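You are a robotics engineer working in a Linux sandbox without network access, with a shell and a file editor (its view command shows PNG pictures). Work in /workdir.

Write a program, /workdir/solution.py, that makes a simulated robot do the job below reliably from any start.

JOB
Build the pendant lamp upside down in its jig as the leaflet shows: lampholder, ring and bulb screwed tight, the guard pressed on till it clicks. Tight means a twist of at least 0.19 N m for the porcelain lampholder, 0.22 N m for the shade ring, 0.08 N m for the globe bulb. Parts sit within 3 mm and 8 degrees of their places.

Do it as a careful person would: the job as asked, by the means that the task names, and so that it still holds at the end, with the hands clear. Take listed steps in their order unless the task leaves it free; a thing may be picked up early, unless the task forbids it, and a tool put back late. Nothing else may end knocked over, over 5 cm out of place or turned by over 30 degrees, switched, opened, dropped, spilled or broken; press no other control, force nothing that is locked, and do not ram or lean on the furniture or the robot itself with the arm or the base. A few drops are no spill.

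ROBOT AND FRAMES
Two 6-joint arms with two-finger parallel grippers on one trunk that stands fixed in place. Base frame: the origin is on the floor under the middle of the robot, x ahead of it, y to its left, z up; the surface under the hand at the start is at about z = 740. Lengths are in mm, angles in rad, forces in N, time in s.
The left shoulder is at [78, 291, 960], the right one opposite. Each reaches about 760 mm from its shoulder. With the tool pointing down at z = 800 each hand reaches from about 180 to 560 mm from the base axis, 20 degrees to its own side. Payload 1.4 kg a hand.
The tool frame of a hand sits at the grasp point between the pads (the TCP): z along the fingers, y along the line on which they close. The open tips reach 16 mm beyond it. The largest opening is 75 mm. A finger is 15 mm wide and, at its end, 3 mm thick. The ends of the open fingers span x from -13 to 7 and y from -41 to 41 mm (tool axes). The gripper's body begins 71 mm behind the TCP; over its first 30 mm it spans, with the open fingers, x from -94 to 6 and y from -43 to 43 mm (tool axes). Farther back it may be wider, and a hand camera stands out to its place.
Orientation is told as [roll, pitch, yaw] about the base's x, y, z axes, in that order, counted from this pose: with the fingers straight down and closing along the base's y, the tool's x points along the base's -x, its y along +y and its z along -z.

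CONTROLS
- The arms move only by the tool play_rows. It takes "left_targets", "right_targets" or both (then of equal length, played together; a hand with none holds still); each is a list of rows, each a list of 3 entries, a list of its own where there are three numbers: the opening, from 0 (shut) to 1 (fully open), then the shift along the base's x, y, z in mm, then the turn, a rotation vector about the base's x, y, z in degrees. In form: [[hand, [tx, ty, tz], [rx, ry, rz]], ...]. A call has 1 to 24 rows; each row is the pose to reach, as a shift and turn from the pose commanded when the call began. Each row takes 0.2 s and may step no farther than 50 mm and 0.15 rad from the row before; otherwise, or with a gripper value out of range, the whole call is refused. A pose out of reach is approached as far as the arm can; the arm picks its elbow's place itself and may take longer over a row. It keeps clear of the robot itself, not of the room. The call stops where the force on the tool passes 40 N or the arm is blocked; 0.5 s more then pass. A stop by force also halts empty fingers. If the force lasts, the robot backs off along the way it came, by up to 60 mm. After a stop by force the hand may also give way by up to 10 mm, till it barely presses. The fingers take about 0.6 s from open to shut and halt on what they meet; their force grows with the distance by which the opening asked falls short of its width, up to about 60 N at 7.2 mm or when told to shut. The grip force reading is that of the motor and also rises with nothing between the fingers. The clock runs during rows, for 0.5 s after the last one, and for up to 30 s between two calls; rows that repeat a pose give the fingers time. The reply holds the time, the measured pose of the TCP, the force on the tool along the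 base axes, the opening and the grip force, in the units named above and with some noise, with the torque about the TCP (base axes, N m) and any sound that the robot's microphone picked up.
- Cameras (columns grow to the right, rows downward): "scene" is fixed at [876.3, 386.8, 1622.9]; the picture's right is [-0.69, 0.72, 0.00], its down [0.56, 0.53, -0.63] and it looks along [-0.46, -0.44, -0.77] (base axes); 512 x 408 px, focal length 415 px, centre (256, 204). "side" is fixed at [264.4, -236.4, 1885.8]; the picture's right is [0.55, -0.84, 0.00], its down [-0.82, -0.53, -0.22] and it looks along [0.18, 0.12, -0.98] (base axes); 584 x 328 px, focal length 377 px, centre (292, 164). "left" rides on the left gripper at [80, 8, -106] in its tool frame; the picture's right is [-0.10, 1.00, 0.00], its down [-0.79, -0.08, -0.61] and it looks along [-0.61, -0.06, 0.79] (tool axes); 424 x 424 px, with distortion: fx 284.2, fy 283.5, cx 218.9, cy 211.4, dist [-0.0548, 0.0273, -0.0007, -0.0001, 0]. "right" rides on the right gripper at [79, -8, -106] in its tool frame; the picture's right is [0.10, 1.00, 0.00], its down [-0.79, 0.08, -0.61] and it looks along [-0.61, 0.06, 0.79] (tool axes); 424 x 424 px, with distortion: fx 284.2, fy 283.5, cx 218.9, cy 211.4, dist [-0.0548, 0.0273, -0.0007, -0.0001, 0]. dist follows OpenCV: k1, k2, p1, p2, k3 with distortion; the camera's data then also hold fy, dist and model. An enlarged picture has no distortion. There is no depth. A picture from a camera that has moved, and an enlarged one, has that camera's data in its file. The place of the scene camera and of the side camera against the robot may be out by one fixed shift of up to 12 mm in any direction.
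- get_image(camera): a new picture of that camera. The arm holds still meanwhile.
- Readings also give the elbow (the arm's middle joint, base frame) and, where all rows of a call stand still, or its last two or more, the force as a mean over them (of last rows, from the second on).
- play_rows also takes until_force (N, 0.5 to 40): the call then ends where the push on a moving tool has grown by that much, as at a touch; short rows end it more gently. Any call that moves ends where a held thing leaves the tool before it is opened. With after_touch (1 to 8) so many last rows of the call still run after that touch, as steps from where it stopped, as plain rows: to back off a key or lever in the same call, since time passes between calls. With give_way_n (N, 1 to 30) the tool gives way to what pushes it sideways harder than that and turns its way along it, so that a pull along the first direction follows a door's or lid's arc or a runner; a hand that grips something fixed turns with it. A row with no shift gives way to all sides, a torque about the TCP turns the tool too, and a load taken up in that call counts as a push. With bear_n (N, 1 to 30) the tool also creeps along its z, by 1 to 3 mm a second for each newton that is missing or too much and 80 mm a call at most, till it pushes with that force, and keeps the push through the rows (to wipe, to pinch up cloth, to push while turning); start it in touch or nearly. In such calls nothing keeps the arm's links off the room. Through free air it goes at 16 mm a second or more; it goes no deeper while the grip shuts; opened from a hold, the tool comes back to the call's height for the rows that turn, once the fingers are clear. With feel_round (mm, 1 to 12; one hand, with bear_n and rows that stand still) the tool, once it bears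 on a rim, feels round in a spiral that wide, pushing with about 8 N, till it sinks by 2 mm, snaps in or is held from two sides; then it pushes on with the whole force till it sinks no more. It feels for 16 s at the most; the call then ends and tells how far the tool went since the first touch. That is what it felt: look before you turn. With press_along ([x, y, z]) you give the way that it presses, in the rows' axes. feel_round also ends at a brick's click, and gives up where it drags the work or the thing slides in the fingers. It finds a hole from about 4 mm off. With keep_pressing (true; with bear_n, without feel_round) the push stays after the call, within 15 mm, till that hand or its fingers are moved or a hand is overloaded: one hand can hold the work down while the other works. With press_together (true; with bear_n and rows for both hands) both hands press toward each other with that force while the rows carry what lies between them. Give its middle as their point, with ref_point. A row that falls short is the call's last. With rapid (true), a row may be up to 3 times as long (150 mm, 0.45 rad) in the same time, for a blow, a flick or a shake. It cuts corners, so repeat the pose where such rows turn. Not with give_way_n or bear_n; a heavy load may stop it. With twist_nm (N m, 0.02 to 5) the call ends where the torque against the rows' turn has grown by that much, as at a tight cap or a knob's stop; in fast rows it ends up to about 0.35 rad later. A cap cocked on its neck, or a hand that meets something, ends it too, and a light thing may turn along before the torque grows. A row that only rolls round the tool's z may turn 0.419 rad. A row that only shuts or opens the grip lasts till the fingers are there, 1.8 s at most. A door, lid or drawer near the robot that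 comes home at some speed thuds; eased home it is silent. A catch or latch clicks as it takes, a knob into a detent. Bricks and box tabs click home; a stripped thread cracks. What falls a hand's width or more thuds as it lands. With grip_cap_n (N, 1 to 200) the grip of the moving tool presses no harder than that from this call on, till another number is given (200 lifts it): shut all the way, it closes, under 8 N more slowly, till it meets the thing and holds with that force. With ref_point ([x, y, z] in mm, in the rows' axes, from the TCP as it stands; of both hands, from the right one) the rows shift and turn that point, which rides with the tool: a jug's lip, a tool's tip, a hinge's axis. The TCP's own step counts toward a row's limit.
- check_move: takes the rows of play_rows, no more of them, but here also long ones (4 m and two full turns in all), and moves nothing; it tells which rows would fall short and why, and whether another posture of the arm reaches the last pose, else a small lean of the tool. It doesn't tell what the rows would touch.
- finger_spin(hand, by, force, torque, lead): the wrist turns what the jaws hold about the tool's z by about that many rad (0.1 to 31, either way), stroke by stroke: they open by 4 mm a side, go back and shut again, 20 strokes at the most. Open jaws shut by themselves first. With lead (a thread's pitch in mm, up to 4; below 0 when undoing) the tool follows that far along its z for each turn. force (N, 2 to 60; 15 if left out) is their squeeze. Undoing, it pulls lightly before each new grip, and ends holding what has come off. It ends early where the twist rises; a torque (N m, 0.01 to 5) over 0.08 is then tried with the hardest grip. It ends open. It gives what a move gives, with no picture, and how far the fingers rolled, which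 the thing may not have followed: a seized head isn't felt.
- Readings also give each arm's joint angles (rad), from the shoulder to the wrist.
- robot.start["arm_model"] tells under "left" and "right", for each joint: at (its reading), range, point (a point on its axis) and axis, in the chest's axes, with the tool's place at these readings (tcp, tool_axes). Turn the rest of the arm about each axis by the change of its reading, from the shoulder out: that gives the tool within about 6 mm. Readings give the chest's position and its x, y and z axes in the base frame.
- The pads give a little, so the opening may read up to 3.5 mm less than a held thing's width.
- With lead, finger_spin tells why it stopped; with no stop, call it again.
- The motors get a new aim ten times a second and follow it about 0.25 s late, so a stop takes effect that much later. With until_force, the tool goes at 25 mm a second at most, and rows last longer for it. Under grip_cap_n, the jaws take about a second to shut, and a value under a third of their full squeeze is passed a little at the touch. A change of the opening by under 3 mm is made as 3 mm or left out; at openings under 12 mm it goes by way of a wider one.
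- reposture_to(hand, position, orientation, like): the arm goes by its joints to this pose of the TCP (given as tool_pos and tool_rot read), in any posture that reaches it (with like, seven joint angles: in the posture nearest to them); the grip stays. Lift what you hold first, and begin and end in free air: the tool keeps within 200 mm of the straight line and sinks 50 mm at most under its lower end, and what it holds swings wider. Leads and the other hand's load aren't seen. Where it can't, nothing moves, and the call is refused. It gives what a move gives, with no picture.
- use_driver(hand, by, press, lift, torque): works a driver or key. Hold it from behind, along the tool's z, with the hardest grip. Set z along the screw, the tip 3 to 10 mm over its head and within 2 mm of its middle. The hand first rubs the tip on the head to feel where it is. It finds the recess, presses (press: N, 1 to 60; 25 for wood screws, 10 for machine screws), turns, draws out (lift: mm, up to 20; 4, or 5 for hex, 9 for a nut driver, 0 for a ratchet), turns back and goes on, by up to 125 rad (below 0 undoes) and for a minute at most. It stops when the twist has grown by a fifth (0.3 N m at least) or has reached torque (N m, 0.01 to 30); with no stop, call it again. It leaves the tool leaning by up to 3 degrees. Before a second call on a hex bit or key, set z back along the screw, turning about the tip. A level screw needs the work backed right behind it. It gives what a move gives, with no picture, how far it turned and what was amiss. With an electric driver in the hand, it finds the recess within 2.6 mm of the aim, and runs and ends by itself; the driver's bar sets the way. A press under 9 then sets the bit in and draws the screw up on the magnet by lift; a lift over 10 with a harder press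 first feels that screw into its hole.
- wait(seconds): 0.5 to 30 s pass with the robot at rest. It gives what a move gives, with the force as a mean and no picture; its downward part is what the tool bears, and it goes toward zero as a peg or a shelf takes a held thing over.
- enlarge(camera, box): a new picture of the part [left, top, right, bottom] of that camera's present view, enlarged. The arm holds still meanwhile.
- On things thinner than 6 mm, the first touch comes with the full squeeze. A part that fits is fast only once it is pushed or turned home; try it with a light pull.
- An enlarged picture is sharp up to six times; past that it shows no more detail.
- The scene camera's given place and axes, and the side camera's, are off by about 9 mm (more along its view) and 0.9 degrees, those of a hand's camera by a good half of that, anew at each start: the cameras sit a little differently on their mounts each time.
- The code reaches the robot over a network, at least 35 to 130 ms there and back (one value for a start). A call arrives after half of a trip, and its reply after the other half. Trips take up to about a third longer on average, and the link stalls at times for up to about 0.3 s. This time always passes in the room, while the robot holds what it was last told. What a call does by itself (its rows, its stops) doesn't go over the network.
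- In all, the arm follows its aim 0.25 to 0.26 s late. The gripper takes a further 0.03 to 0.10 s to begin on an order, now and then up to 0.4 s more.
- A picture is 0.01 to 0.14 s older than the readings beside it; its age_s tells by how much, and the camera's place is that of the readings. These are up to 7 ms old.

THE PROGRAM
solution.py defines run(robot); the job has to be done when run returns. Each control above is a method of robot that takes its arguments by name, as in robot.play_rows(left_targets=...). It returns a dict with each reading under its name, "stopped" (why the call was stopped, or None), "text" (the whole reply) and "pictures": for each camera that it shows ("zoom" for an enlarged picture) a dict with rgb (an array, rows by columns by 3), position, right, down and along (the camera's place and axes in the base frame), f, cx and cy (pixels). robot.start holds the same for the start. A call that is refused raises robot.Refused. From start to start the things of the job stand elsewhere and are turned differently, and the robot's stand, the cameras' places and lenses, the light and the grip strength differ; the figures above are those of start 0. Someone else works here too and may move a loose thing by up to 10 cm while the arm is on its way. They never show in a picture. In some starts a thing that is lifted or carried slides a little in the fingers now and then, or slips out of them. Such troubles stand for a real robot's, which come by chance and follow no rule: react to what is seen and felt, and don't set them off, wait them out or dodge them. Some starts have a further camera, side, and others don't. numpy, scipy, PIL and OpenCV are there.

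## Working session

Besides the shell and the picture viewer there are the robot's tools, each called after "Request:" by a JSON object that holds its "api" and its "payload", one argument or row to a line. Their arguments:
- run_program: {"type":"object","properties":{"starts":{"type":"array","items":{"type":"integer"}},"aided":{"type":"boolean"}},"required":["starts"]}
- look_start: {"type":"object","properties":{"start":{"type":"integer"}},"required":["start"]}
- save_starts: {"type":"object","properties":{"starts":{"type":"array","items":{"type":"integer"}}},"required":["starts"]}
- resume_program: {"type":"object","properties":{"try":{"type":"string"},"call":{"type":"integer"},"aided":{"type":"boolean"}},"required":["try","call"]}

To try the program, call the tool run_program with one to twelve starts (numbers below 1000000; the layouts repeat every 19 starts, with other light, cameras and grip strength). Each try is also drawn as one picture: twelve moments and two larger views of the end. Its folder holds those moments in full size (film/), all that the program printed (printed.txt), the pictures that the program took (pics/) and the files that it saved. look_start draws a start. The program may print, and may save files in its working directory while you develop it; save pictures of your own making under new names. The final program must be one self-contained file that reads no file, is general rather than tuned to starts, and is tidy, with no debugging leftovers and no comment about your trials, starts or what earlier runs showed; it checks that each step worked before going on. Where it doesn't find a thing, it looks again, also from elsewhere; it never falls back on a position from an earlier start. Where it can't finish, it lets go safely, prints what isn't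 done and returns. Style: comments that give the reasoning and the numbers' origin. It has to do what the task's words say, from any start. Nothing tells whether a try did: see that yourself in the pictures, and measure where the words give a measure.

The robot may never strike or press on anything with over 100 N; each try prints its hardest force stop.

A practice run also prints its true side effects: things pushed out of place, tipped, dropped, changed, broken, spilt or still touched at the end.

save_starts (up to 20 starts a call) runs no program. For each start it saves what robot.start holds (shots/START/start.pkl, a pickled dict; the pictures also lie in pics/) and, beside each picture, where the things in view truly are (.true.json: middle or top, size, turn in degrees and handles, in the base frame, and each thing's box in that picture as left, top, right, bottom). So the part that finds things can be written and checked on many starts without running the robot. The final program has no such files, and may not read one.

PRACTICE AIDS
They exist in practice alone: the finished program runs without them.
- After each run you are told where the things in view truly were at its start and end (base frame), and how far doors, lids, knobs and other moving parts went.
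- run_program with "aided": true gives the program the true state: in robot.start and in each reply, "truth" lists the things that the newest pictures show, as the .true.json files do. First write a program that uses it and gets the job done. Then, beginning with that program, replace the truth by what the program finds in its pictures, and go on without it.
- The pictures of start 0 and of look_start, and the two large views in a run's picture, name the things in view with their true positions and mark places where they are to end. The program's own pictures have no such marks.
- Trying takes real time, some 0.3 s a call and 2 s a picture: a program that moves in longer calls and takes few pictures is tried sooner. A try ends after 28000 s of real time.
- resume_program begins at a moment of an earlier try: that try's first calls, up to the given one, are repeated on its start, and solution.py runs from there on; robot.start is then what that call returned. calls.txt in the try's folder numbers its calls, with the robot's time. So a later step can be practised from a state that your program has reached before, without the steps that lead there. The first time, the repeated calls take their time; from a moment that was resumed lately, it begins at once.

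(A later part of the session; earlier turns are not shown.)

```bash
cd /workdir && cat src/30*.py src/40*.py src/50*.py
```

```text
# ---------------------------------------------------------------------------
# Pictures: fitting a solid's outline to the edges in them
# ---------------------------------------------------------------------------

class View:
    """An enlarged (so undistorted) picture that an arm took at joint angles q, with a mask
    of what the robot's own fingers leave free."""

    def __init__(self, picture, arm, q):
        self.rgb = picture["rgb"]
        self.f = picture["f"]
        self.centre = np.array([picture["cx"], picture["cy"]]) - 0.5
        self.arm, self.q, self.camera = arm, q, arm.camera(q)
        self.free = np.zeros(self.rgb.shape[:2], np.uint8)
        self.free[3:-3, 3:-3] = 1

    @cached_property
    def slopes(self):
        """How the colour changes to the right and downward. Steps in hue count more than
        steps in brightness, which shadows make too."""
        mix = np.array([[0.33, 0.33, 0.33], [1.2, -1.2, 0], [0, 1.2, -1.2]], np.float32)
        blurred = cv2.GaussianBlur(np.float32(self.rgb), (0, 0), 0.9) @ mix.T
        level = cv2.GaussianBlur(blurred[..., 0], (0, 0), 8)[..., None] + 25
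        return [cv2.Sobel(blurred, cv2.CV_32F, *way) / (8 * level) for way in ((1, 0), (0, 1))]

    @cached_property
    def tone(self):
        red, green, blue = cv2.split(np.log(cv2.GaussianBlur(np.float32(self.rgb), (0, 0), 0.7) + 8))
        return cv2.merge([red - green, blue - green, (red + green + blue) / 3])

    def project(self, points):
        c = self.camera.into(points)
        return c[..., :2] / np.maximum(c[..., 2:], 1.0) * self.f + self.centre

    def scale_at(self, point):
        """Pixels per millimetre at a point."""
        return self.f / max(self.camera.into(point)[2], 1.0)

    def hide(self, points):
        """Mask the convex hull of points."""
        hull = cv2.convexHull(np.clip(self.project(points), -4000, 4000).astype(np.int32))
        cv2.fillConvexPoly(self.free, hull, 0)

    def is_free(self, uv):
        return sample(self.free, uv, cv2.INTER_NEAREST) > 0

    def shows(self, colour):
        low, high = np.array(COLOURS[colour]) + self.arm.wood
        return np.all((self.tone > low) & (self.tone < high), -1).astype(np.float32)

    @cached_property
    def edge_maps(self):
        """For eight directions, at half size, how much each place looks like an edge
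        (0 to 1). What is hidden counts a little, as it speaks neither for nor against."""
        maps, (du, dv) = [], self.slopes
        for nu, nv, _ in circle(1, 0, 16)[:8].astype(np.float32):
            step = norm(du * nu + dv * nv, axis=-1) - norm(du * nv - dv * nu, axis=-1)
            step = cv2.dilate(np.maximum(step, 0), np.ones((3, 3)))
            merit = np.where(self.free, step ** 2 / (step ** 2 + (1.5 * EDGE) ** 2), 0.2)
            maps.append(cv2.GaussianBlur(merit[::2, ::2], (0, 0), 0.7))
        return maps

    def edge_strength(self, uv, normal):
        """How sharply the colour steps along the normals, less its step across them."""
        du, dv = (sample(slope, uv) for slope in self.slopes)
        nu, nv = normal[..., :1], normal[..., 1:]
        return np.maximum(norm(du * nu + dv * nv, axis=-1) - norm(du * nv - dv * nu, axis=-1), 0)


def sample(image, uv, mode=cv2.INTER_LINEAR):
    """The image's values at the pixels uv; zero outside it."""
    grid = np.asarray(uv, np.float32).reshape(len(uv), -1, 2)
    values = cv2.remap(image, grid[..., 0], grid[..., 1], mode)
    return values.reshape(np.shape(uv)[:-1] + image.shape[2:])


def outline(view, solid, pose, others=()):
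    """The solid's edge points that the view can show, about one in every four pixels,
    their normals in the picture, and whether each has the solid itself behind it.
    others are (solid, pose) pairs that may hide it."""
    points, along = solid.edges(pose.into(view.camera.p))
    points, along = pose.out(points), along @ pose.R.T
    uv = view.project(points)
    keep = np.unique(np.floor(uv / 4) @ [1, 4096], return_index=True)[1]
    points, along = points[keep], along[keep]
    steps = np.r_[1.5:30:1.5, 30:200:2.5]
    rays = unit(view.camera.p - points)[:, None] * steps[:, None]
    # A ray starts on the surface; farther on, a near miss counts as a hit, so that the
    # steps can't jump a thin wall.
    limit = np.where(steps < 16, -0.3, 0.4)
    seen = np.all(solid.distance(pose.into(points[:, None] + rays)) > limit, 1)
    for other, place in others:
        seen &= other.distance(place.into(points[:, None] + rays)).min(1) > 0.7
    points, along, rays = points[seen], along[seen], rays[seen]
    plane = np.cross(along, points - view.camera.p) @ view.camera.R
    return points, unit(plane[:, :2]), np.any(solid.distance(pose.into(points[:, None] - rays)) < limit, 1)


# A colour step of 1.5 % of the brightness per pixel is about what wood grain and noise
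# reach; a part's edge is several times stronger.
EDGE = 0.015


def slide(view, solid, pose, slack, others):
    """Shift a solid, by up to slack mm along x, y and z, so that its outline lies on the
    most edges. Returns about which share of it does, and the pose."""
    points, normals, inner = outline(view, solid, pose, others)
    if len(points) < 10:
        return 0, pose
    middle, weights = points.mean(0), np.where(inner, 0.5, 1)
    scale = view.scale_at(middle)
    reach = min(int(max(slack) * scale / 2) + 1, 100)
    bins = np.round(np.arctan2(normals[:, 1], normals[:, 0]) / np.pi * 8).astype(int) % 8
    uv = np.round(view.project(points) / 2).astype(int)
    usable = np.all((uv > -reach) & (uv < len(view.free) // 2 + reach), 1)
    votes = np.zeros((2 * reach + 1, 2 * reach + 1), np.float32)
    for b in set(bins):
        merit, these = np.pad(view.edge_maps[b], 2 * reach, constant_values=0.2), usable & (bins == b)
        for (u, v), weight in zip(uv[these] + reach, weights[these].tolist()):
            votes += weight * merit[v:v + 2 * reach + 1, u:u + 2 * reach + 1]
    v, u = np.unravel_index(votes.argmax(), votes.shape)
    shift = view.camera.R[:, :2] @ (np.array([u, v]) - reach) * 2 / scale
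    # Go along the line of sight to where the slack allows the solid best.
    ray = unit(middle + shift - view.camera.p)
    shift -= ray * np.sum(ray * shift / np.square(slack)) / np.sum(np.square(ray / slack))
    return votes.max() / (weights[usable].sum() + 10), pose.shifted(shift)


def match_edges(view, points, normals, spread):
    """For each outline point, the offset (pixels) of the likeliest edge along its
    normal, and that edge's strength (zero where the point is masked or finds none)."""
    reach = int(2.5 * spread) + 2
    offsets = np.arange(-reach, reach + 0.1, 0.5)
    uv = view.project(points)[:, None] + normals[:, None] * offsets[:, None]
    side = np.c_[-normals[:, 1], normals[:, 0]][:, None]
    strength = np.mean([view.edge_strength(uv + k * side, normals[:, None]) for k in (-1.5, 0, 1.5)], 0)
    strength = ndimage.gaussian_filter1d(strength, 1.0, axis=1)
    left, mid, right = strength[:, :-2], strength[:, 1:-1], strength[:, 2:]
    peak = (mid >= left) & (mid > right) & view.is_free(uv)[:, 1:-1]
    merit = peak * mid / (mid + 3 * EDGE) * np.exp(-0.5 * (offsets[1:-1] / spread) ** 2)
    pick = np.arange(len(points)), merit.argmax(1)
    fraction = (left[pick] - right[pick]) / np.minimum(left[pick] - 2 * mid[pick] + right[pick], -1e-9) / 2
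    return offsets[1:-1][pick[1]] + 0.5 * np.clip(fraction, -1, 1), mid[pick] * peak[pick]


Fit = namedtuple("Fit", "pose support count covariance")


def fit_pose(view, solid, pose, slack, others):
    """Move a solid from a guessed pose till its outline lies on the picture's edges.

    slack: how far the guess may be off, as shifts along (mm) and turns about (degrees)
    the frame's x, y and z. The support of the result is the share of its outline that
    lies on an edge.
    """
    slack, moved = np.array(slack, float) * [1, 1, 1, RAD, RAD, RAD], np.zeros(6)
    for spread in (8, 6, 5, 4, 3, 2.5, 2, 1.5, 1.5):
        points, normals, inner = outline(view, solid, pose, others)
        free = view.is_free(view.project(points)) if len(points) else []
        points, normals, inner = points[free], normals[free], inner[free]
        if len(points) < 10:
            return Fit(pose, 0, 0, None)
        offset, strength = match_edges(view, points, normals, spread)
        c, pivot = view.camera.into(points), pose.out(UP * solid.height / 2)
        push = view.f / c[:, 2:] * np.c_[normals, -(normals * c[:, :2]).sum(1) / c[:, 2]] @ view.camera.R.T
        jacobian = np.c_[push, np.cross(points - pivot, push)]
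        # Neighbouring points err alike, so six of them count as one reading to a pixel.
        weight = strength ** 2 / (strength ** 2 + EDGE ** 2) / (1 + (2 * offset / spread) ** 2) / 6
        covariance = np.linalg.inv(np.diag(1 / slack ** 2) + jacobian.T @ (jacobian * weight[:, None]))
        step = covariance @ (jacobian.T @ (weight * offset) - moved / slack ** 2)
        moved += step
        pose = pose.turned(rot_of(step[3:]), pivot).shifted(step[:3])
    hit = (strength > EDGE) & (np.abs(offset) < max(1.5, 0.45 * view.scale_at(pivot)))
    # An inner edge may have like colours on both sides, so a miss there says little.
    count = np.where(inner & ~hit, 0.35, 1).sum()
    return Fit(pose, hit.sum() / count, count, covariance)


# ---------------------------------------------------------------------------
# Maps of the table's colours, for finding where to look closer
# ---------------------------------------------------------------------------

CELL = 3.0
# All of the table that either hand can reach.
MAP = np.stack([*np.meshgrid(np.arange(-90, 930, CELL), np.arange(-900, 900, CELL), indexing="ij")], -1) @ np.eye(2, 3) + UP * TABLE


def wood_tone(views):
    """The table's tone. Most of what is reddish or yellowish is wood, and the table is
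    the brighter part of it; the floor is darker."""
    tones = np.vstack([view.tone[view.free > 0][::7] for view in views])
    tones = tones[tones[:, 0] - tones[:, 1] > 0.15]
    return np.median(tones[tones[:, 2] > np.percentile(tones[:, 2], 45)], 0)


def lay_flat(view, colour, ground):
    """Where on a map the view shows a colour, and where it sees at all."""
    uv = view.project(ground)
    free = view.is_free(uv).astype(np.float32)
    return sample(view.shows(colour), uv) * free, free


def round_mean(image, radius):
    reach = int(radius / CELL) + 2
    kernel = np.maximum(1 - np.abs(np.hypot(*np.mgrid[-reach:reach + 1, -reach:reach + 1]) - radius / CELL), 0)
    return cv2.filter2D(image, -1, kernel / kernel.sum())


def likely_spots(views, patch, count, ground=MAP):
    """The places on the ground that look most like a patch, as (likeness, point)."""
    flat = [lay_flat(view, patch.colour, ground + UP * patch.height) for view in views]
    shown, free = np.sum(flat, 0)
    share = [round_mean(shown, r) / (round_mean(free, r) + 0.25) for r in (patch.radius, *patch.clear)]
    likeness = cv2.GaussianBlur(share[0] - np.max(share[1:], 0), (0, 0), 0.7)
    spots = []
    while len(spots) < count and likeness.max() > 0.12:
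        spot = ground[np.unravel_index(likeness.argmax(), likeness.shape)]
        spots.append((likeness.max(), spot))
        likeness[norm((ground - spot)[..., :2], axis=-1) < max(patch.radius, 35)] = 0
    return spots

# ---------------------------------------------------------------------------
# One arm: its true pose from its readings, its moves and its camera
# ---------------------------------------------------------------------------

OPEN = 75.0  # the largest opening

# The gripper as balls (x, y, z, radius) in the tool frame, measured in pictures of it.
# A finger's y counts from its inner face.
FINGER_END = np.array([(5.5, 1.5, 14.5, 1.5), (-2.5, 1.5, 14.5, 1.5), (4.5, 2.5, 6, 2.5), (-10, 2.5, 5, 2.5),
                       (3, 4, -8, 4), (-9, 4, -8, 4), (-21, 4, -8, 4)])
FINGER_ROOT = np.array([(0, 7, -24, 7), (-18, 7, -24, 7), (-37, 7, -26, 7), (-4, 12, -45, 11), (-26, 12, -45, 11),
                        (-48, 12, -43, 11), (-68, 12, -48, 11), (-85, 12, -53, 11)])
PALM = np.array([(x, y, -67, 13) for x in (-83, -57, -31, -6) for y in (-29, 0, 29)])
BEHIND = np.array([(-44, 0, -100, 30), (-44, 0, -140, 30), (-85, 0, -90, 14),
                   (20, 0, -113, 8), (50, 0, -113, 8), (81, 0, -114, 19)])
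# The wrist's motors in the wrist's frame, and the forearm in the elbow's.
WRIST_BALLS = np.array([(0, 0, 0, 45), (0, 0, 74, 40), (-70, 0, 74, 40)])
FOREARM_BALLS = np.array([(-60, 0, 100, 38), (-60, 0, 170, 38)])
ALL_WAYS = unit(np.array(list(product((-1.0, 0.0, 1.0), repeat=3))))


def finger(balls, opening, side):
    return (balls + [0, opening / 2, 0, 0]) * [1, side, 1, 1]


def camera_pose(picture):
    axes = np.c_[picture["right"], picture["down"], picture["along"]]
    return Pose(picture["position"], Rotation.from_matrix(axes).as_matrix())


class Setback(Exception):
    """A step didn't go as planned."""


class Unseen(Setback):
    """A held part doesn't show where it should."""


class Arm:
    """Joint angles q are always those of the readings; poses are always true ones.

    errors turns the one into the other. It holds the offsets of the six joints, the
    shift (3) and tilt (2) of the arm's stand, and the shift (3) and turn (3) of the
    camera on its mount.
    """

    def __init__(self, robot, name):
        self.robot, self.name, self.reply = robot, name, robot.start
        self.base = robot.start["chest position"] + np.array(robot.start["arm_model"][name]["point"][0]) * [1, 1, 0]
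        self.outward = np.sign(self.base[1])
        picture = robot.start["pictures"][name]
        self.mount = self.pose_as_read().inv() * camera_pose(picture).shifted(-self.base)
        self.lens = {key: picture[key] for key in ("f", "cx", "cy")}
        self.size = len(picture["rgb"])
        self.errors = np.zeros(17)
        self.wood = None     # the table's tone in its camera
        self.opening = OPEN  # as ordered; 0 while it grips
        self.held = None     # the thing in the fingers
        self.hold = None     # its pose in the tool's frame
        self.gripped = 0     # the width at which the fingers took it
        self.heard = ""

    def reads(self, what):
        return np.array(self.reply[f"{self.name}_{what}"])

    def pose_as_read(self):
        return Pose(self.reads("tool_pos") - self.base, Rotation.from_euler("xyz", self.reads("tool_rot")).as_matrix() @ DOWN)

    @property
    def q(self):
        return joints(self.pose_as_read())

    @property
    def tool(self):
        return self.frames(self.q)[2]

    def stand(self):
        return Pose(self.base + self.errors[6:9], rot_x(self.errors[9]) @ rot_y(self.errors[10]))

    def frames(self, q):
        stand = self.stand()
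        return [stand * frame for frame in links(q + self.errors[:6])]

    def solve(self, tool):
        return joints(self.stand().inv() * tool) - self.errors[:6]

    def eye(self):
        """The camera's pose in the tool's frame."""
        return self.mount * Pose(self.errors[11:14], rot_of(self.errors[14:]))

    def camera(self, q):
        return self.frames(q)[2] * self.eye()

    def posture(self, pan, radius, height, pitch):
        """Joint angles with the arm swung outward by pan and the fingers pitched outward."""
        turn = rot_z(pan * RAD * self.outward)
        return joints(Pose(turn @ [radius, 0, height - self.base[2]], turn @ rot_y(-pitch * RAD) @ DOWN))

    def range_of(self, point):
        return norm((point - self.base)[..., :2], axis=-1)

    def leeway(self, q):
        """How far (rad) the joints are from their limits, both as read and in truth. The
        arm may swing 65 degrees toward the other one, which is parked beyond that."""
        both = np.stack([q, q + self.errors[:6]])
        return np.minimum(np.minimum(both - LOW, HIGH - both).min((0, -1)), 65 * RAD + q[..., 0] * self.outward)

    def balls(self, q, opening):
        """Centres and radii of the balls that stand for the hand and forearm. The radii hold
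        a margin, which shrinks toward the fingertips; those may just touch a thing."""
        hand = np.vstack([finger(balls, 0, side) for side in (-1, 1) for balls in (FINGER_END, FINGER_ROOT)] + [PALM, BEHIND])
        sides = np.repeat([-1, 1, 0], [len(FINGER_END) + len(FINGER_ROOT)] * 2 + [len(PALM) + len(BEHIND)])
        elbow, wrist, tool = self.frames(q)
        spread = np.multiply.outer(opening / 2, sides)[..., None] * tool.R[..., None, :, 1]
        centres = [tool.out(hand[:, :3]) + spread, wrist.out(WRIST_BALLS[:, :3]), elbow.out(FOREARM_BALLS[:, :3])]
        radii = np.r_[hand[:, 3] + np.minimum(-hand[:, 2] / 20, 5), WRIST_BALLS[:, 3] + 8, FOREARM_BALLS[:, 3] + 8]
        return np.concatenate(centres, -2), radii

    def play(self, path, **how):
        """Play joint angles as rows. Rows count from the commanded pose, which the tool
        trails a little, so counting from the pose as read takes out the last call's lag."""
        here, poses = self.pose_as_read(), links(np.array(path))[2]
        turns = np.degrees(vector_of(poses.R @ here.R.T))
        rows = [[self.opening / OPEN, shift.tolist(), turn.tolist()] for shift, turn in zip(poses.p - here.p, turns)]
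        self.reply = self.robot.play_rows(**{self.name + "_targets": rows}, **how)
        self.heard += self.reply.get("heard") or ""
        debug("play", self)
        if self.held:
            self.held.pose = self.tool * self.hold
            if "left the tool" in (self.reply["stopped"] or "") or self.reads("width") < 0.5 * self.gripped:
                debug("DROP", self.held.kind, self.held.middle)
                kind, self.held = self.held.kind, None
                raise Setback(f"the {kind} has slipped out of the fingers")
        return self.reply["stopped"]

    def follow(self, corners):
        """Go through free air along straight lines in joint space, and come to rest."""
        corners = np.vstack([self.q, corners])
        fine = np.vstack([np.linspace(a, b, 200) for a, b in zip(corners, corners[1:])])
        tool = links(fine)[2]
        turn = norm(np.diff(tool.R, axis=0), axis=(1, 2)) / np.sqrt(2)
        # A row may step 50 mm and 0.15 rad; these steps leave room for the lag.
        rows = np.r_[0, np.cumsum(np.maximum(norm(np.diff(tool.p, axis=0), axis=1) / 32, turn / 0.11))]
        n = int(rows[-1]) + 2
        path = fine[np.searchsorted(rows, np.linspace(0, rows[-1], n + 1)[1:] - 1e-9)]
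        for part in np.array_split(path, n // 22 + 1):
            stopped = self.play(np.vstack([part, part[-1:], part[-1:]]))
            if stopped or norm(self.pose_as_read().p - links(part[-1])[2].p) > 12:
                raise Setback(f"the {self.name} arm was held up on its way")

    def glide(self, goal, step=12.0, rest=2, **how):
        """Take the tool straight to a pose, in rows of a few mm or a third as many degrees."""
        here = self.tool
        n = int(max(norm(goal.p - here.p), 3 * norm(vector_of(goal.R @ here.R.T)) / RAD) / step) + 1
        n = min(n, 24 - rest)
        return self.play(self.solve(here.toward(goal, np.minimum(np.arange(1, n + rest + 1) / n, 1))), **how)

    def set_jaws(self, opening, force=60):
        """Open to a width, or with opening 0 grip with a force. Returns the width reached."""
        self.opening = min(opening, OPEN)
        self.play([self.q] * 4, grip_cap_n=force)
        return float(self.reads("width"))

    def look(self, point=None, radius=None):
        """A View of a ball about a point, or of all that the camera sees."""
        box = np.array([0, 0, self.size, self.size], float)
        if point is not None:
            c = self.camera(self.q).into(point)
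            depth = max(c[2], 50)
            middle = c[:2] / depth * self.lens["f"] + [self.lens["cx"], self.lens["cy"]]
            half = np.clip(radius * norm(c) / depth ** 2 * self.lens["f"], self.size / 10, self.size / 2)
            middle = np.clip(middle, half, self.size - half)
            box = np.r_[middle - half, middle + half]
        picture = self.robot.enlarge(camera=self.name, box=np.round(box).tolist())["pictures"]["zoom"]
        q = joints((camera_pose(picture) * self.mount.inv()).shifted(-self.base))
        view = View(picture, self, q)
        # The mask needs a wider margin as long as the camera's mount is unknown.
        tool, margin = self.frames(q)[2], 1.5 if self.errors.any() else 5.0
        pieces = [PALM * [1, 4, 1, 1]]  # the fingers' racks stand out sideways
        for side in (-1, 1):
            end, root = (finger(balls, self.reads("width"), side) for balls in (FINGER_END, FINGER_ROOT))
            pieces += [end, np.vstack([end[-3:], root, root[3:] - [0, 0, 18, 0]])]
        for balls in pieces:
            skin = balls[:, None, :3] + (balls[:, None, 3:] + margin) * ALL_WAYS
            view.hide(tool.out(skin.reshape(-1, 3)))
        return view

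# ---------------------------------------------------------------------------
# The bench: what stands where, and how a hand gets past it
# ---------------------------------------------------------------------------

# Postures as Arm.posture takes them. Parked, a hand is clear of all that the other can
# reach. The high postures, over any part of the table, are what routes lift toward.
PARKED = (55, 260, 1020, 8)
HIGH_POSTURES = ((300, 1030, 12), (420, 1050, 25), (540, 1020, 40))


def shortest_way(corners, tolls, is_clear):
    """The cheapest way from the first corner to the second over any of the others, or None.
    Legs are checked only as they come up, since that takes the most time."""
    keep = np.r_[True, True, is_clear(corners[2:])]
    corners, tolls, checked = corners[keep], tolls[keep], set()
    lengths = norm(corners[:, None] - corners, axis=-1)
    costs = (lengths + 0.02) * (tolls[:, None] + tolls)
    while len(checked) < 600:
        following, way = dijkstra(costs, indices=1, return_predecessors=True)[1], [0]
        if following[0] < 0:
            break
        while way[-1] != 1:
            way.append(following[way[-1]])
        for a, b in set(zip(way, way[1:])) - checked:
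            checked.add((a, b))
            if not is_clear(np.linspace(corners[a], corners[b], int(lengths[a, b] / 0.03) + 2)).all():
                costs[a, b] = costs[b, a] = np.inf
                break
        else:
            return corners[way[1:]]
    return None


class Bench:
    def __init__(self, robot):
        self.chance = np.random.default_rng(0)
        self.arms = [Arm(robot, "left"), Arm(robot, "right")]
        # The beam that carries the arms overhangs the table in places.
        self.things = [Thing("beam", Pose([40, 0, 803]), box(244, 864, 59))]
        self.things += [Thing("shoulder", Pose(arm.base - UP * 100), Turned([(0, 0), (55, 0), (55, 150), (0, 150)]))
                        for arm in self.arms]
        # Till the table has been looked over, the hands stay above the tallest part.
        self.floor = TABLE + 100

    def all_of(self, kind):
        return [thing for thing in self.things if thing.kind == kind]

    def gap(self, points, skip=()):
        """Each point's distance from the nearest thing."""
        gap = np.full(points.shape[:-1], np.inf)
        for thing in self.things:
            if thing not in skip:
                near = np.abs(points - thing.middle).max(-1) < thing.size + Turned.PAD
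                distance = thing.bulk.distance(thing.pose.into(points[near]))
                gap[near] = np.minimum(gap[near], np.where(distance < Turned.PAD - 1, distance, np.inf))
        return gap

    def clearance(self, arm, q, opening=None, skip=(), floor_weight=1.0):
        """The least gap round the arm at each q. Without an opening it is taken as it
        is now, with what it holds."""
        centres, radii = arm.balls(q, arm.reads("width") if opening is None else opening)
        if arm.held and opening is None:
            load = (arm.frames(q)[2] * arm.hold).out(arm.held.bulk.skin)
            centres, radii = np.concatenate([centres, load], -2), np.r_[radii, np.zeros(load.shape[-2])]
            skip = (*skip, arm.held)
        return np.minimum(self.gap(centres, skip) - radii, (centres[..., 2] - radii - self.floor) * floor_weight).min(-1)

    def route(self, arm, goal):
        """Corners of a short way to the joint angles goal. Away from its ends it keeps 25 mm
        from all things. An empty hand stays 100 mm over the table, above any thing that has
        been moved unseen; a load is carried low, where a fall does it no harm."""
        ends = np.array([arm.q, goal])
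        clearance = partial(self.clearance, arm, floor_weight=0.8 if arm.held else 0.25)
        room, places = clearance(ends), arm.frames(ends)[2].p

        def is_clear(path, widen):
            away = norm(arm.frames(path)[2].p[:, None] - places, axis=-1)
            return clearance(path) > np.minimum((room + widen * away).min(1), 25) - 2

        tops = [(q, np.r_[q[0], arm.posture(0, *high)[1:5], q[5]]) for q in ends for high in HIGH_POSTURES]
        corners = np.vstack([ends] + [q + part * (top - q) for q, top in tops for part in (0.2, 0.4, 0.7, 1.0)])
        line = arm.frames(np.linspace(*ends, 7))[2]
        more = np.vstack([arm.solve(line.shifted(UP * z)) for z in (-100, -60, -30, 0, 30, 60, 100)]) if arm.held else ends[:0]
        for widen in (0.15, 0.1, 0.05, 0.0):
            corners = np.vstack([corners, more[arm.leeway(more) > 0.05]])
            tolls = arm.frames(corners)[2].p[:, 2] - TABLE if arm.held else np.ones(len(corners))
            way = shortest_way(corners, tolls, partial(is_clear, widen=widen))
            if way is not None:
                return way
            # Lifting won't do, so also try postures round about the ends.
            more = ends.repeat(40, 0) + self.chance.normal(0, 0.25, (80, 6))
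        raise Setback(f"the {arm.name} arm has no clear way")

    def park(self, arm):
        goal = arm.posture(*PARKED)
        if np.abs(arm.q - goal).max() > 0.05:
            arm.follow(self.route(arm, goal))

    def go(self, arm, goal):
        for other in self.arms:
            if other is not arm:
                self.park(other)
        arm.follow(self.route(arm, goal))

    def viewpoints(self, arm, point, distance, skip=(), leans=(15, 30, 45)):
        """Joint angles at which the camera has a clear sight of a point, the handiest first.

        The picture is free of the fingers about a line 19 degrees off the tool's z.
        """
        lean, heading, roll, far = np.array(list(product(leans, range(0, 360, 20), range(0, 360, 20), (1, 1.3, 1.7)))).T
        R = rot_z(heading * RAD) @ rot_y(-lean * RAD) @ DOWN @ rot_z(roll * RAD)
        eye = Pose(point - R[..., 2] * (distance * far)[:, None], R)
        q = arm.solve(eye * Pose(arm.eye().p, rot_y(-19 * RAD)).inv())
        cost = 4 * far + np.abs(lean - 30) / 20 + np.abs(q[:, 4:]).sum(1) - 3 * np.minimum(arm.leeway(q), 0.4)
        cost += self.chance.uniform(0, 0.7, len(cost))  # so that a second look differs from the first
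        ok = np.nonzero(arm.leeway(q) > 0.05)[0]
        ok = ok[np.argsort(cost[ok])]
        ok = ok[self.clearance(arm, q[ok]) > 20]
        sight = np.linspace(eye.p[ok], point, 12, axis=1)[:, :10]
        return q[ok[self.gap(sight, skip).min(1) > 20]]
```

```bash
cd /workdir && cat src/60*.py
```

```text
# ---------------------------------------------------------------------------
# Finding the things, and learning from them how the arms' readings err
# ---------------------------------------------------------------------------

# Three bands of postures, whose pictures together cover an arm's whole reach.
NEAR, MID, FAR = (230, 1000, -3), (350, 1020, 8), (420, 1050, 26)
SWEEP = ((95, NEAR), (55, MID), (40, FAR), (0, FAR), (-40, FAR), (-48, MID), (-35, NEAR), (3, MID), (33, NEAR))

# How large Arm.errors may be. The sheet gives 2 to 6 degrees at the tool, which come
# mostly from the wrist, and some 5 mm and half a degree for the camera's mount.
ERROR_SIZES = np.r_[np.array([1, 1, 1, 3, 3, 4]) * RAD, 8, 8, 6, 0.4 * RAD, 0.4 * RAD, 3, 3, 5, np.full(3, 0.6 * RAD)]

# A right outline lies on edges nearly all round, a wrong one on about half at the most.
GOOD = 0.72

Sighting = namedtuple("Sighting", "arm q thing pose weight")


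def guesses(kind, spot, tumbled=False):
    """The poses that a thing may have where its colour shows. A part that has tumbled may
    also lean on something, at any angle."""
    if kind == "jig":
        return [Pose(spot).spun(a) for a in range(0, 180, 15)]
    if kind == "block":  # the spot is one of its holes
        return [Pose(spot).spun(a) * Pose([50, 0, 0]) for a in range(0, 360, 12)]
    leans = LEANS.get(kind, (0,))
    if tumbled:
        leans += tuple(range(10, 170 if kind in LEANS else 50 if kind in ("shade", "guard") else 100, 13))
    poses = [resting(kind, spot, lean, heading) for lean in leans
             for heading in np.linspace(0, 360, int(24 * np.sin(lean * RAD)) + 1, endpoint=False)]
    return poses + [Pose(spot + UP * 5)] * (kind == "bulb")  # it may stand in the block


def has_colour(view, thing, pose):
    patch = PATCHES[thing.kind]
    points = circle(patch.radius, patch.height, 40)
    if thing.kind == "block":
        points = np.vstack([points + [x, 0, 0] for x in (-50, 50)])
    if thing.kind == "bulb":
        points += UP * 30
    uv = view.project(pose.out(points))
    free = view.is_free(uv)
    return free.any() and sample(view.shows(patch.colour), uv)[free].mean() > 0.25


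class Scout(Bench):
    def __init__(self, robot):
        super().__init__(robot)
        self.overview, self.sightings = [], []
        self.jig = self.builder = self.helper = self.table = None

    def ready_arms(self, point):
        """The calibrated arms, the nearest to a point first."""
        return sorted((arm for arm in self.arms if arm.errors.any()), key=lambda arm: arm.range_of(point))

    def sweep(self, arm, offset=0):
        views = []
        for pan, band in SWEEP:
            self.go(arm, arm.posture(pan + offset, *band))
            views.append(arm.look())
        self.overview = [view for view in self.overview if view.arm is not arm] + views
        arm.wood = wood_tone(views)

    def best_fit(self, view, thing, poses, within, lean=3, depth=None, by_colour=True):
        """The best fit of a thing in a view, from guesses that are off by up to some mm and
        some degrees of lean. A depth (mm) says that its height is known that well."""
        others = [(t.shape, t.pose) for t in self.things if t is not thing and t.kind != "leaflet"
                  and norm(t.middle - poses[0].p) < t.size + thing.size + 120]
        if thing.kind == "block":  # the bulb may stand in it
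            view.free[cv2.dilate(view.shows("white"), np.ones((7, 7))) > 0] = 0
        slack = [within, within, depth or 3 + within / 4, lean, lean, 10]
        starts = sorted((slide(view, thing.shape, pose, slack[:3], others) for pose in poses), key=lambda s: -s[0])
        best = Fit(None, 0, 0, None)
        for _, pose in starts[:16]:
            fit = fit_pose(view, thing.shape, pose, slack, others)
            if fit.support > best.support and fit.count > 40 and (not by_colour or has_colour(view, thing, fit.pose)):
                best = fit
            if best.support > 0.93:
                break
        if best.support > 0.5 and not depth:
            best = fit_pose(view, thing.shape, best.pose, [5, 5, 5, lean, lean, 5], others)
        debug("fit", view, thing, best, others)
        return best

    def fit(self, *args, **how):
        """As best_fit, but None if that is poor."""
        best = self.best_fit(*args, **how)
        return best if best.support > GOOD else None

    def inspect(self, thing, poses, within, arms=None, tries=2, lean=3):
        """Look for a thing from near, from more than one side if need be, and note its pose."""
        point = poses[0].out(UP * thing.shape.height / 2)
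        skip = [t for t in self.things if norm(t.middle - point) < t.size or t is thing]
        for arm in arms or self.ready_arms(point):
            places = self.viewpoints(arm, point, 140 + 1.4 * thing.size, skip)
            for _ in range(tries):
                if not len(places):
                    break
                self.go(arm, places[0])
                view = arm.look(point, 1.1 * thing.size + within)
                fit = self.fit(view, thing, poses, within, lean)
                if fit:
                    thing.pose = fit.pose
                    return view, fit
                places = places[norm(arm.camera(places).p - view.camera.p, axis=1) > 100]
            if len(places):
                break
        return None

    def search(self, kind, spots, within=25, arms=None, tumbled=False):
        """Inspect spots till one holds a thing of this kind that isn't known yet."""
        for spot in spots:
            thing = Thing(kind, Pose(spot))
            seen = self.inspect(thing, guesses(kind, spot, tumbled), within, arms, lean=8 if tumbled else 3)
            if seen and not any(norm(t.middle - thing.middle) < 22 for t in self.coloured_like(kind)):
                self.things.append(thing)
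                if kind not in ("jig", "block"):
                    thing.pose = settled(kind, thing.pose)
                if self.floor > TABLE:  # nothing has been touched yet, so it stands on the table
                    self.learn_from(thing, *seen)
                return thing
        return None

    def coloured_like(self, kind):
        return [t for t in self.things if t.kind in PATCHES and PATCHES[t.kind].colour == PATCHES[kind].colour]

    def spots(self, kind, views=None, grounds=(MAP,), count=6):
        """Where a kind of thing may be, the likeliest first; last come the places where a
        known thing would account for its colour. The leaflet and the robot are left out."""
        views = views or [view for view in self.overview if view.arm.errors.any()]
        fences = self.all_of("leaflet") + self.all_of("beam")
        ranked, spots = [], []
        for ground in grounds:
            for likeness, spot in likely_spots(views, PATCHES[kind], count, ground):
                claimed = any(norm((t.middle - spot)[:2]) < t.shape.radius + 8 for t in self.coloured_like(kind))
                if all(t.shape.distance(t.pose.into([max(spot[0], 40), spot[1], TABLE + 90])) > 5 for t in fences):
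                    ranked.append((claimed - likeness, spot))
        for _, spot in sorted(ranked, key=lambda s: s[0]):
            if all(norm(spot - other) > 20 for other in spots):
                spots.append(spot)
        return spots[:count]

    def learn_from(self, thing, view, fit):
        """Add a sighting of a thing that stands upright on the table, and adjust to it."""
        if thing.kind == "bulb" or thing.pose.axis[2] < 0.98:
            return
        # Beside the fit's own scatter: the joints' play, and a depth that is judged by size.
        depth = 0.005 * (thing.middle - view.camera.p)
        scatter = fit.covariance + np.diag([0.4, 0.4, 0.4, 0.3 * RAD, 0.3 * RAD, 0.3 * RAD]) ** 2
        scatter[:3, :3] += np.outer(depth, depth)
        weight = np.linalg.inv(np.linalg.cholesky(scatter))
        self.sightings.append(Sighting(view.arm, view.q, thing, view.camera.inv() * fit.pose, weight))
        self.adjust()

    def adjust(self):
        """Find the arms' errors and the things' places that explain all sightings best."""
        things = list({s.thing: None for s in self.sightings})
        groups = [(arm, [s for s in self.sightings if s.arm is arm]) for arm in self.arms]
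        groups = [(arm, np.array([s.q for s in own]), [things.index(s.thing) for s in own],
                   Pose([s.pose.p for s in own], [s.pose.R for s in own]), np.array([s.weight for s in own]))
                  for arm, own in groups if own]
        middles, n = np.array([UP * t.shape.height / 2 for t in things]), 17 * len(groups)

        def places(x):
            x, y, heading = x[n:].reshape(-1, 3).T
            return Pose(np.c_[x, y, np.full(len(x), TABLE)], rot_z(heading / 100))

        def misfit(x):
            misses = [x[:n]]
            for (arm, q, which, seen, weight), errors in zip(groups, x[:n].reshape(-1, 17)):
                arm.errors = errors * ERROR_SIZES
                found, place = arm.camera(q) * seen, places(x)[which]
                miss = np.c_[found.p + rotate(found.R, middles[which]) - place.p - middles[which],
                             vector_of(found.R @ place.inv().R)]
                misses.append(rotate(weight, miss).ravel())
            return np.concatenate(misses)

        x = np.concatenate([group[0].errors / ERROR_SIZES for group in groups]
                           + [[*t.pose.p[:2], 100 * np.arctan2(t.pose.R[1, 0], t.pose.R[0, 0])] for t in things])
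        x = least_squares(misfit, x, loss="soft_l1", f_scale=2.0, ftol=1e-4).x
        debug("adjust", self, misfit(x)[n:])
        misfit(x)
        for thing, pose in zip(things, places(x)):
            thing.pose = pose
        for view in self.overview:
            view.camera = view.arm.camera(view.q)

    def calibrate(self, arm, thing):
        """Look at a thing in ten postures that differ as much as they can."""
        used = [s.q for s in self.sightings if s.arm is arm] or [arm.q]
        for _ in range(16):
            if sum(s.arm is arm and s.thing is thing for s in self.sightings) >= 10:
                return
            places = np.vstack([self.viewpoints(arm, thing.middle, 200, [thing], [lean]) for lean in (10, 25, 38, 50)])
            places = places[arm.range_of(arm.frames(places)[2].p) < arm.range_of(thing.middle) + 40]
            used.append(places[norm((places[:, None] - used) * [2, 1, 1, 1.5, 1.5, 0.6], axis=-1).min(1).argmax()])
            self.go(arm, used[-1])
            within = (65, 50, 40, 30, 20)[min(sum(s.arm is arm for s in self.sightings), 4)]
            view = arm.look(thing.middle, thing.size + within)
            poses = [thing.pose.spun(a).shifted(UP * z) for z in (0, -15, 15) for a in (0, -5, 5)]
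            fit = self.fit(view, thing, poses, within, lean=5)
            if fit:
                self.learn_from(thing, view, fit)
        raise Setback(f"the {arm.name} camera doesn't see the {thing.kind} well enough")

    def mark_leaflet(self):
        """Fence off the leaflet: the large white area nearest the jig that isn't the shade.
        Laid flat, it covers the table from its foot on, away from the cameras."""
        shown, free = np.zeros((2,) + MAP.shape[:2])
        shades = likely_spots([view for view in self.overview if view.arm.errors.any()], PATCHES["shade"], 1)
        for view in self.overview:
            if view.arm.errors.any():
                white, seen = lay_flat(view, "white", MAP)
                at_rim = MAP + (view.camera.p - MAP) * SHAPES["shade"].height / (view.camera.p[2] - TABLE)
                for _, spot in shades:
                    white *= norm((at_rim - spot)[..., :2], axis=-1) > 125
                shown, free = shown + white, free + seen
        white = cv2.morphologyEx(np.uint8(shown > 0.5 * free), cv2.MORPH_CLOSE, np.ones((7, 7)))
        labels, n = ndimage.label(cv2.morphologyEx(white, cv2.MORPH_OPEN, np.ones((9, 9))))
        areas = [MAP[labels == k] for k in range(1, n + 1) if np.sum(labels == k) * CELL ** 2 > 15000]
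        if areas:
            area = min(areas, key=lambda a: norm(a - self.jig.middle, axis=1).min())
            hull = cv2.convexHull((area - area.mean(0))[:, :2].astype(np.float32))
            fence = Thing("leaflet", Pose(area.mean(0)), Prism(cv2.approxPolyDP(hull, 6, True)[:, 0], 0, 280))
            self.things = [t for t in self.things if t.kind != "leaflet"] + [fence]

    def look_over(self):
        """Find everything, and calibrate one arm on the jig and the other on the block."""
        for offset in (0, 18):
            for arm in self.arms:
                self.sweep(arm, offset)
            # The views don't agree yet, so each is searched on its own.
            spots = [spot for view in self.overview for spot in likely_spots([view], PATCHES["jig"], 1)]
            for _, spot in sorted(spots, key=lambda s: -s[0])[:5]:
                self.builder, self.helper = sorted(self.arms, key=lambda arm: arm.range_of(spot))
                self.jig = self.search("jig", [spot], 70, [self.builder])
                if self.jig:
                    break
            if self.jig:
                break
        else:
            raise Setback("the jig isn't to be seen")
        self.calibrate(self.builder, self.jig)
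        self.mark_leaflet()
        block = self.search("block", self.spots("block"))
        self.calibrate(self.helper, block or self.jig)
        self.mark_leaflet()
        missing = ["shade", "guard", "cup", "bulb", "lampholder", "ring", "gasket", "gasket"]
        for offset in (None, 18, -10):
            if missing and offset:
                for arm in self.arms:
                    self.sweep(arm, offset)
            missing = [kind for kind in missing if not self.search(kind, self.spots(kind))]
        self.floor = TABLE
        self.mark_table()

    def mark_table(self):
        """The table is square to the jig, and reaches at least as far as the things on it."""
        points = [t.middle for t in self.things if t.kind in PATCHES]
        for leaflet in self.all_of("leaflet"):
            foot = leaflet.pose.out(polygon_edges(leaflet.shape.corners)[0])
            points.append(foot[norm(foot - self.jig.middle, axis=1).argmin()])
        points = self.jig.pose.into(points)
        low, high = points.min(0), points.max(0)
        self.table = Prism(self.jig.pose.out([low, [high[0], low[1], 0], high, [low[0], high[1], 0]]), 0, 2 * TABLE)

    def relief(self):
        """The map, raised on to the things that a part may have fallen on."""
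        ground = MAP.copy()
        for thing in self.all_of("jig") + self.all_of("block") + self.all_of("shade"):
            near = norm((MAP - thing.middle)[..., :2], axis=-1) < thing.size
            columns = MAP[near][:, None] + np.outer(np.arange(0, 200, 1.5), UP)
            inside = thing.shape.distance(thing.pose.into(columns)) < 0.5
            ground[near, 2] = np.maximum(ground[near, 2], (columns[..., 2] * inside).max(1))
        return ground

    def looks(self, near):
        """Sets of views that get ever wider: from two sides of a point, then of everything."""
        point = np.r_[near[:2], TABLE + 20]
        for arm in self.ready_arms(point)[:1]:
            places = self.viewpoints(arm, point, 330, self.things)
            for _ in range(2):
                if len(places):
                    self.go(arm, places[0])
                    view = arm.look()
                    places = places[norm(arm.camera(places).p - view.camera.p, axis=1) > 150]
                    yield [view]
        offset = self.chance.uniform(-10, 18)
        for arm in self.arms:
            self.sweep(arm, offset)
        yield self.overview

    def find(self, kind, near):
        """Look for a part that has fallen or has been moved from near a point."""
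        grounds = self.relief(), MAP
        for views in self.looks(near):
            spots = self.spots(kind, views, grounds, 2 if len(views) == 1 else 5)
            thing = self.search(kind, spots, tumbled=True)
            if thing:
                return thing
        # A white part doesn't stand out from the inside of the shade.
        insides = [shade.pose.out(UP * 5) for shade in self.all_of("shade") if PATCHES[kind].colour == "white"]
        thing = self.search(kind, insides, 60, tumbled=True)
        if thing:
            return thing
        raise Setback(f"the {kind} isn't to be seen")
```

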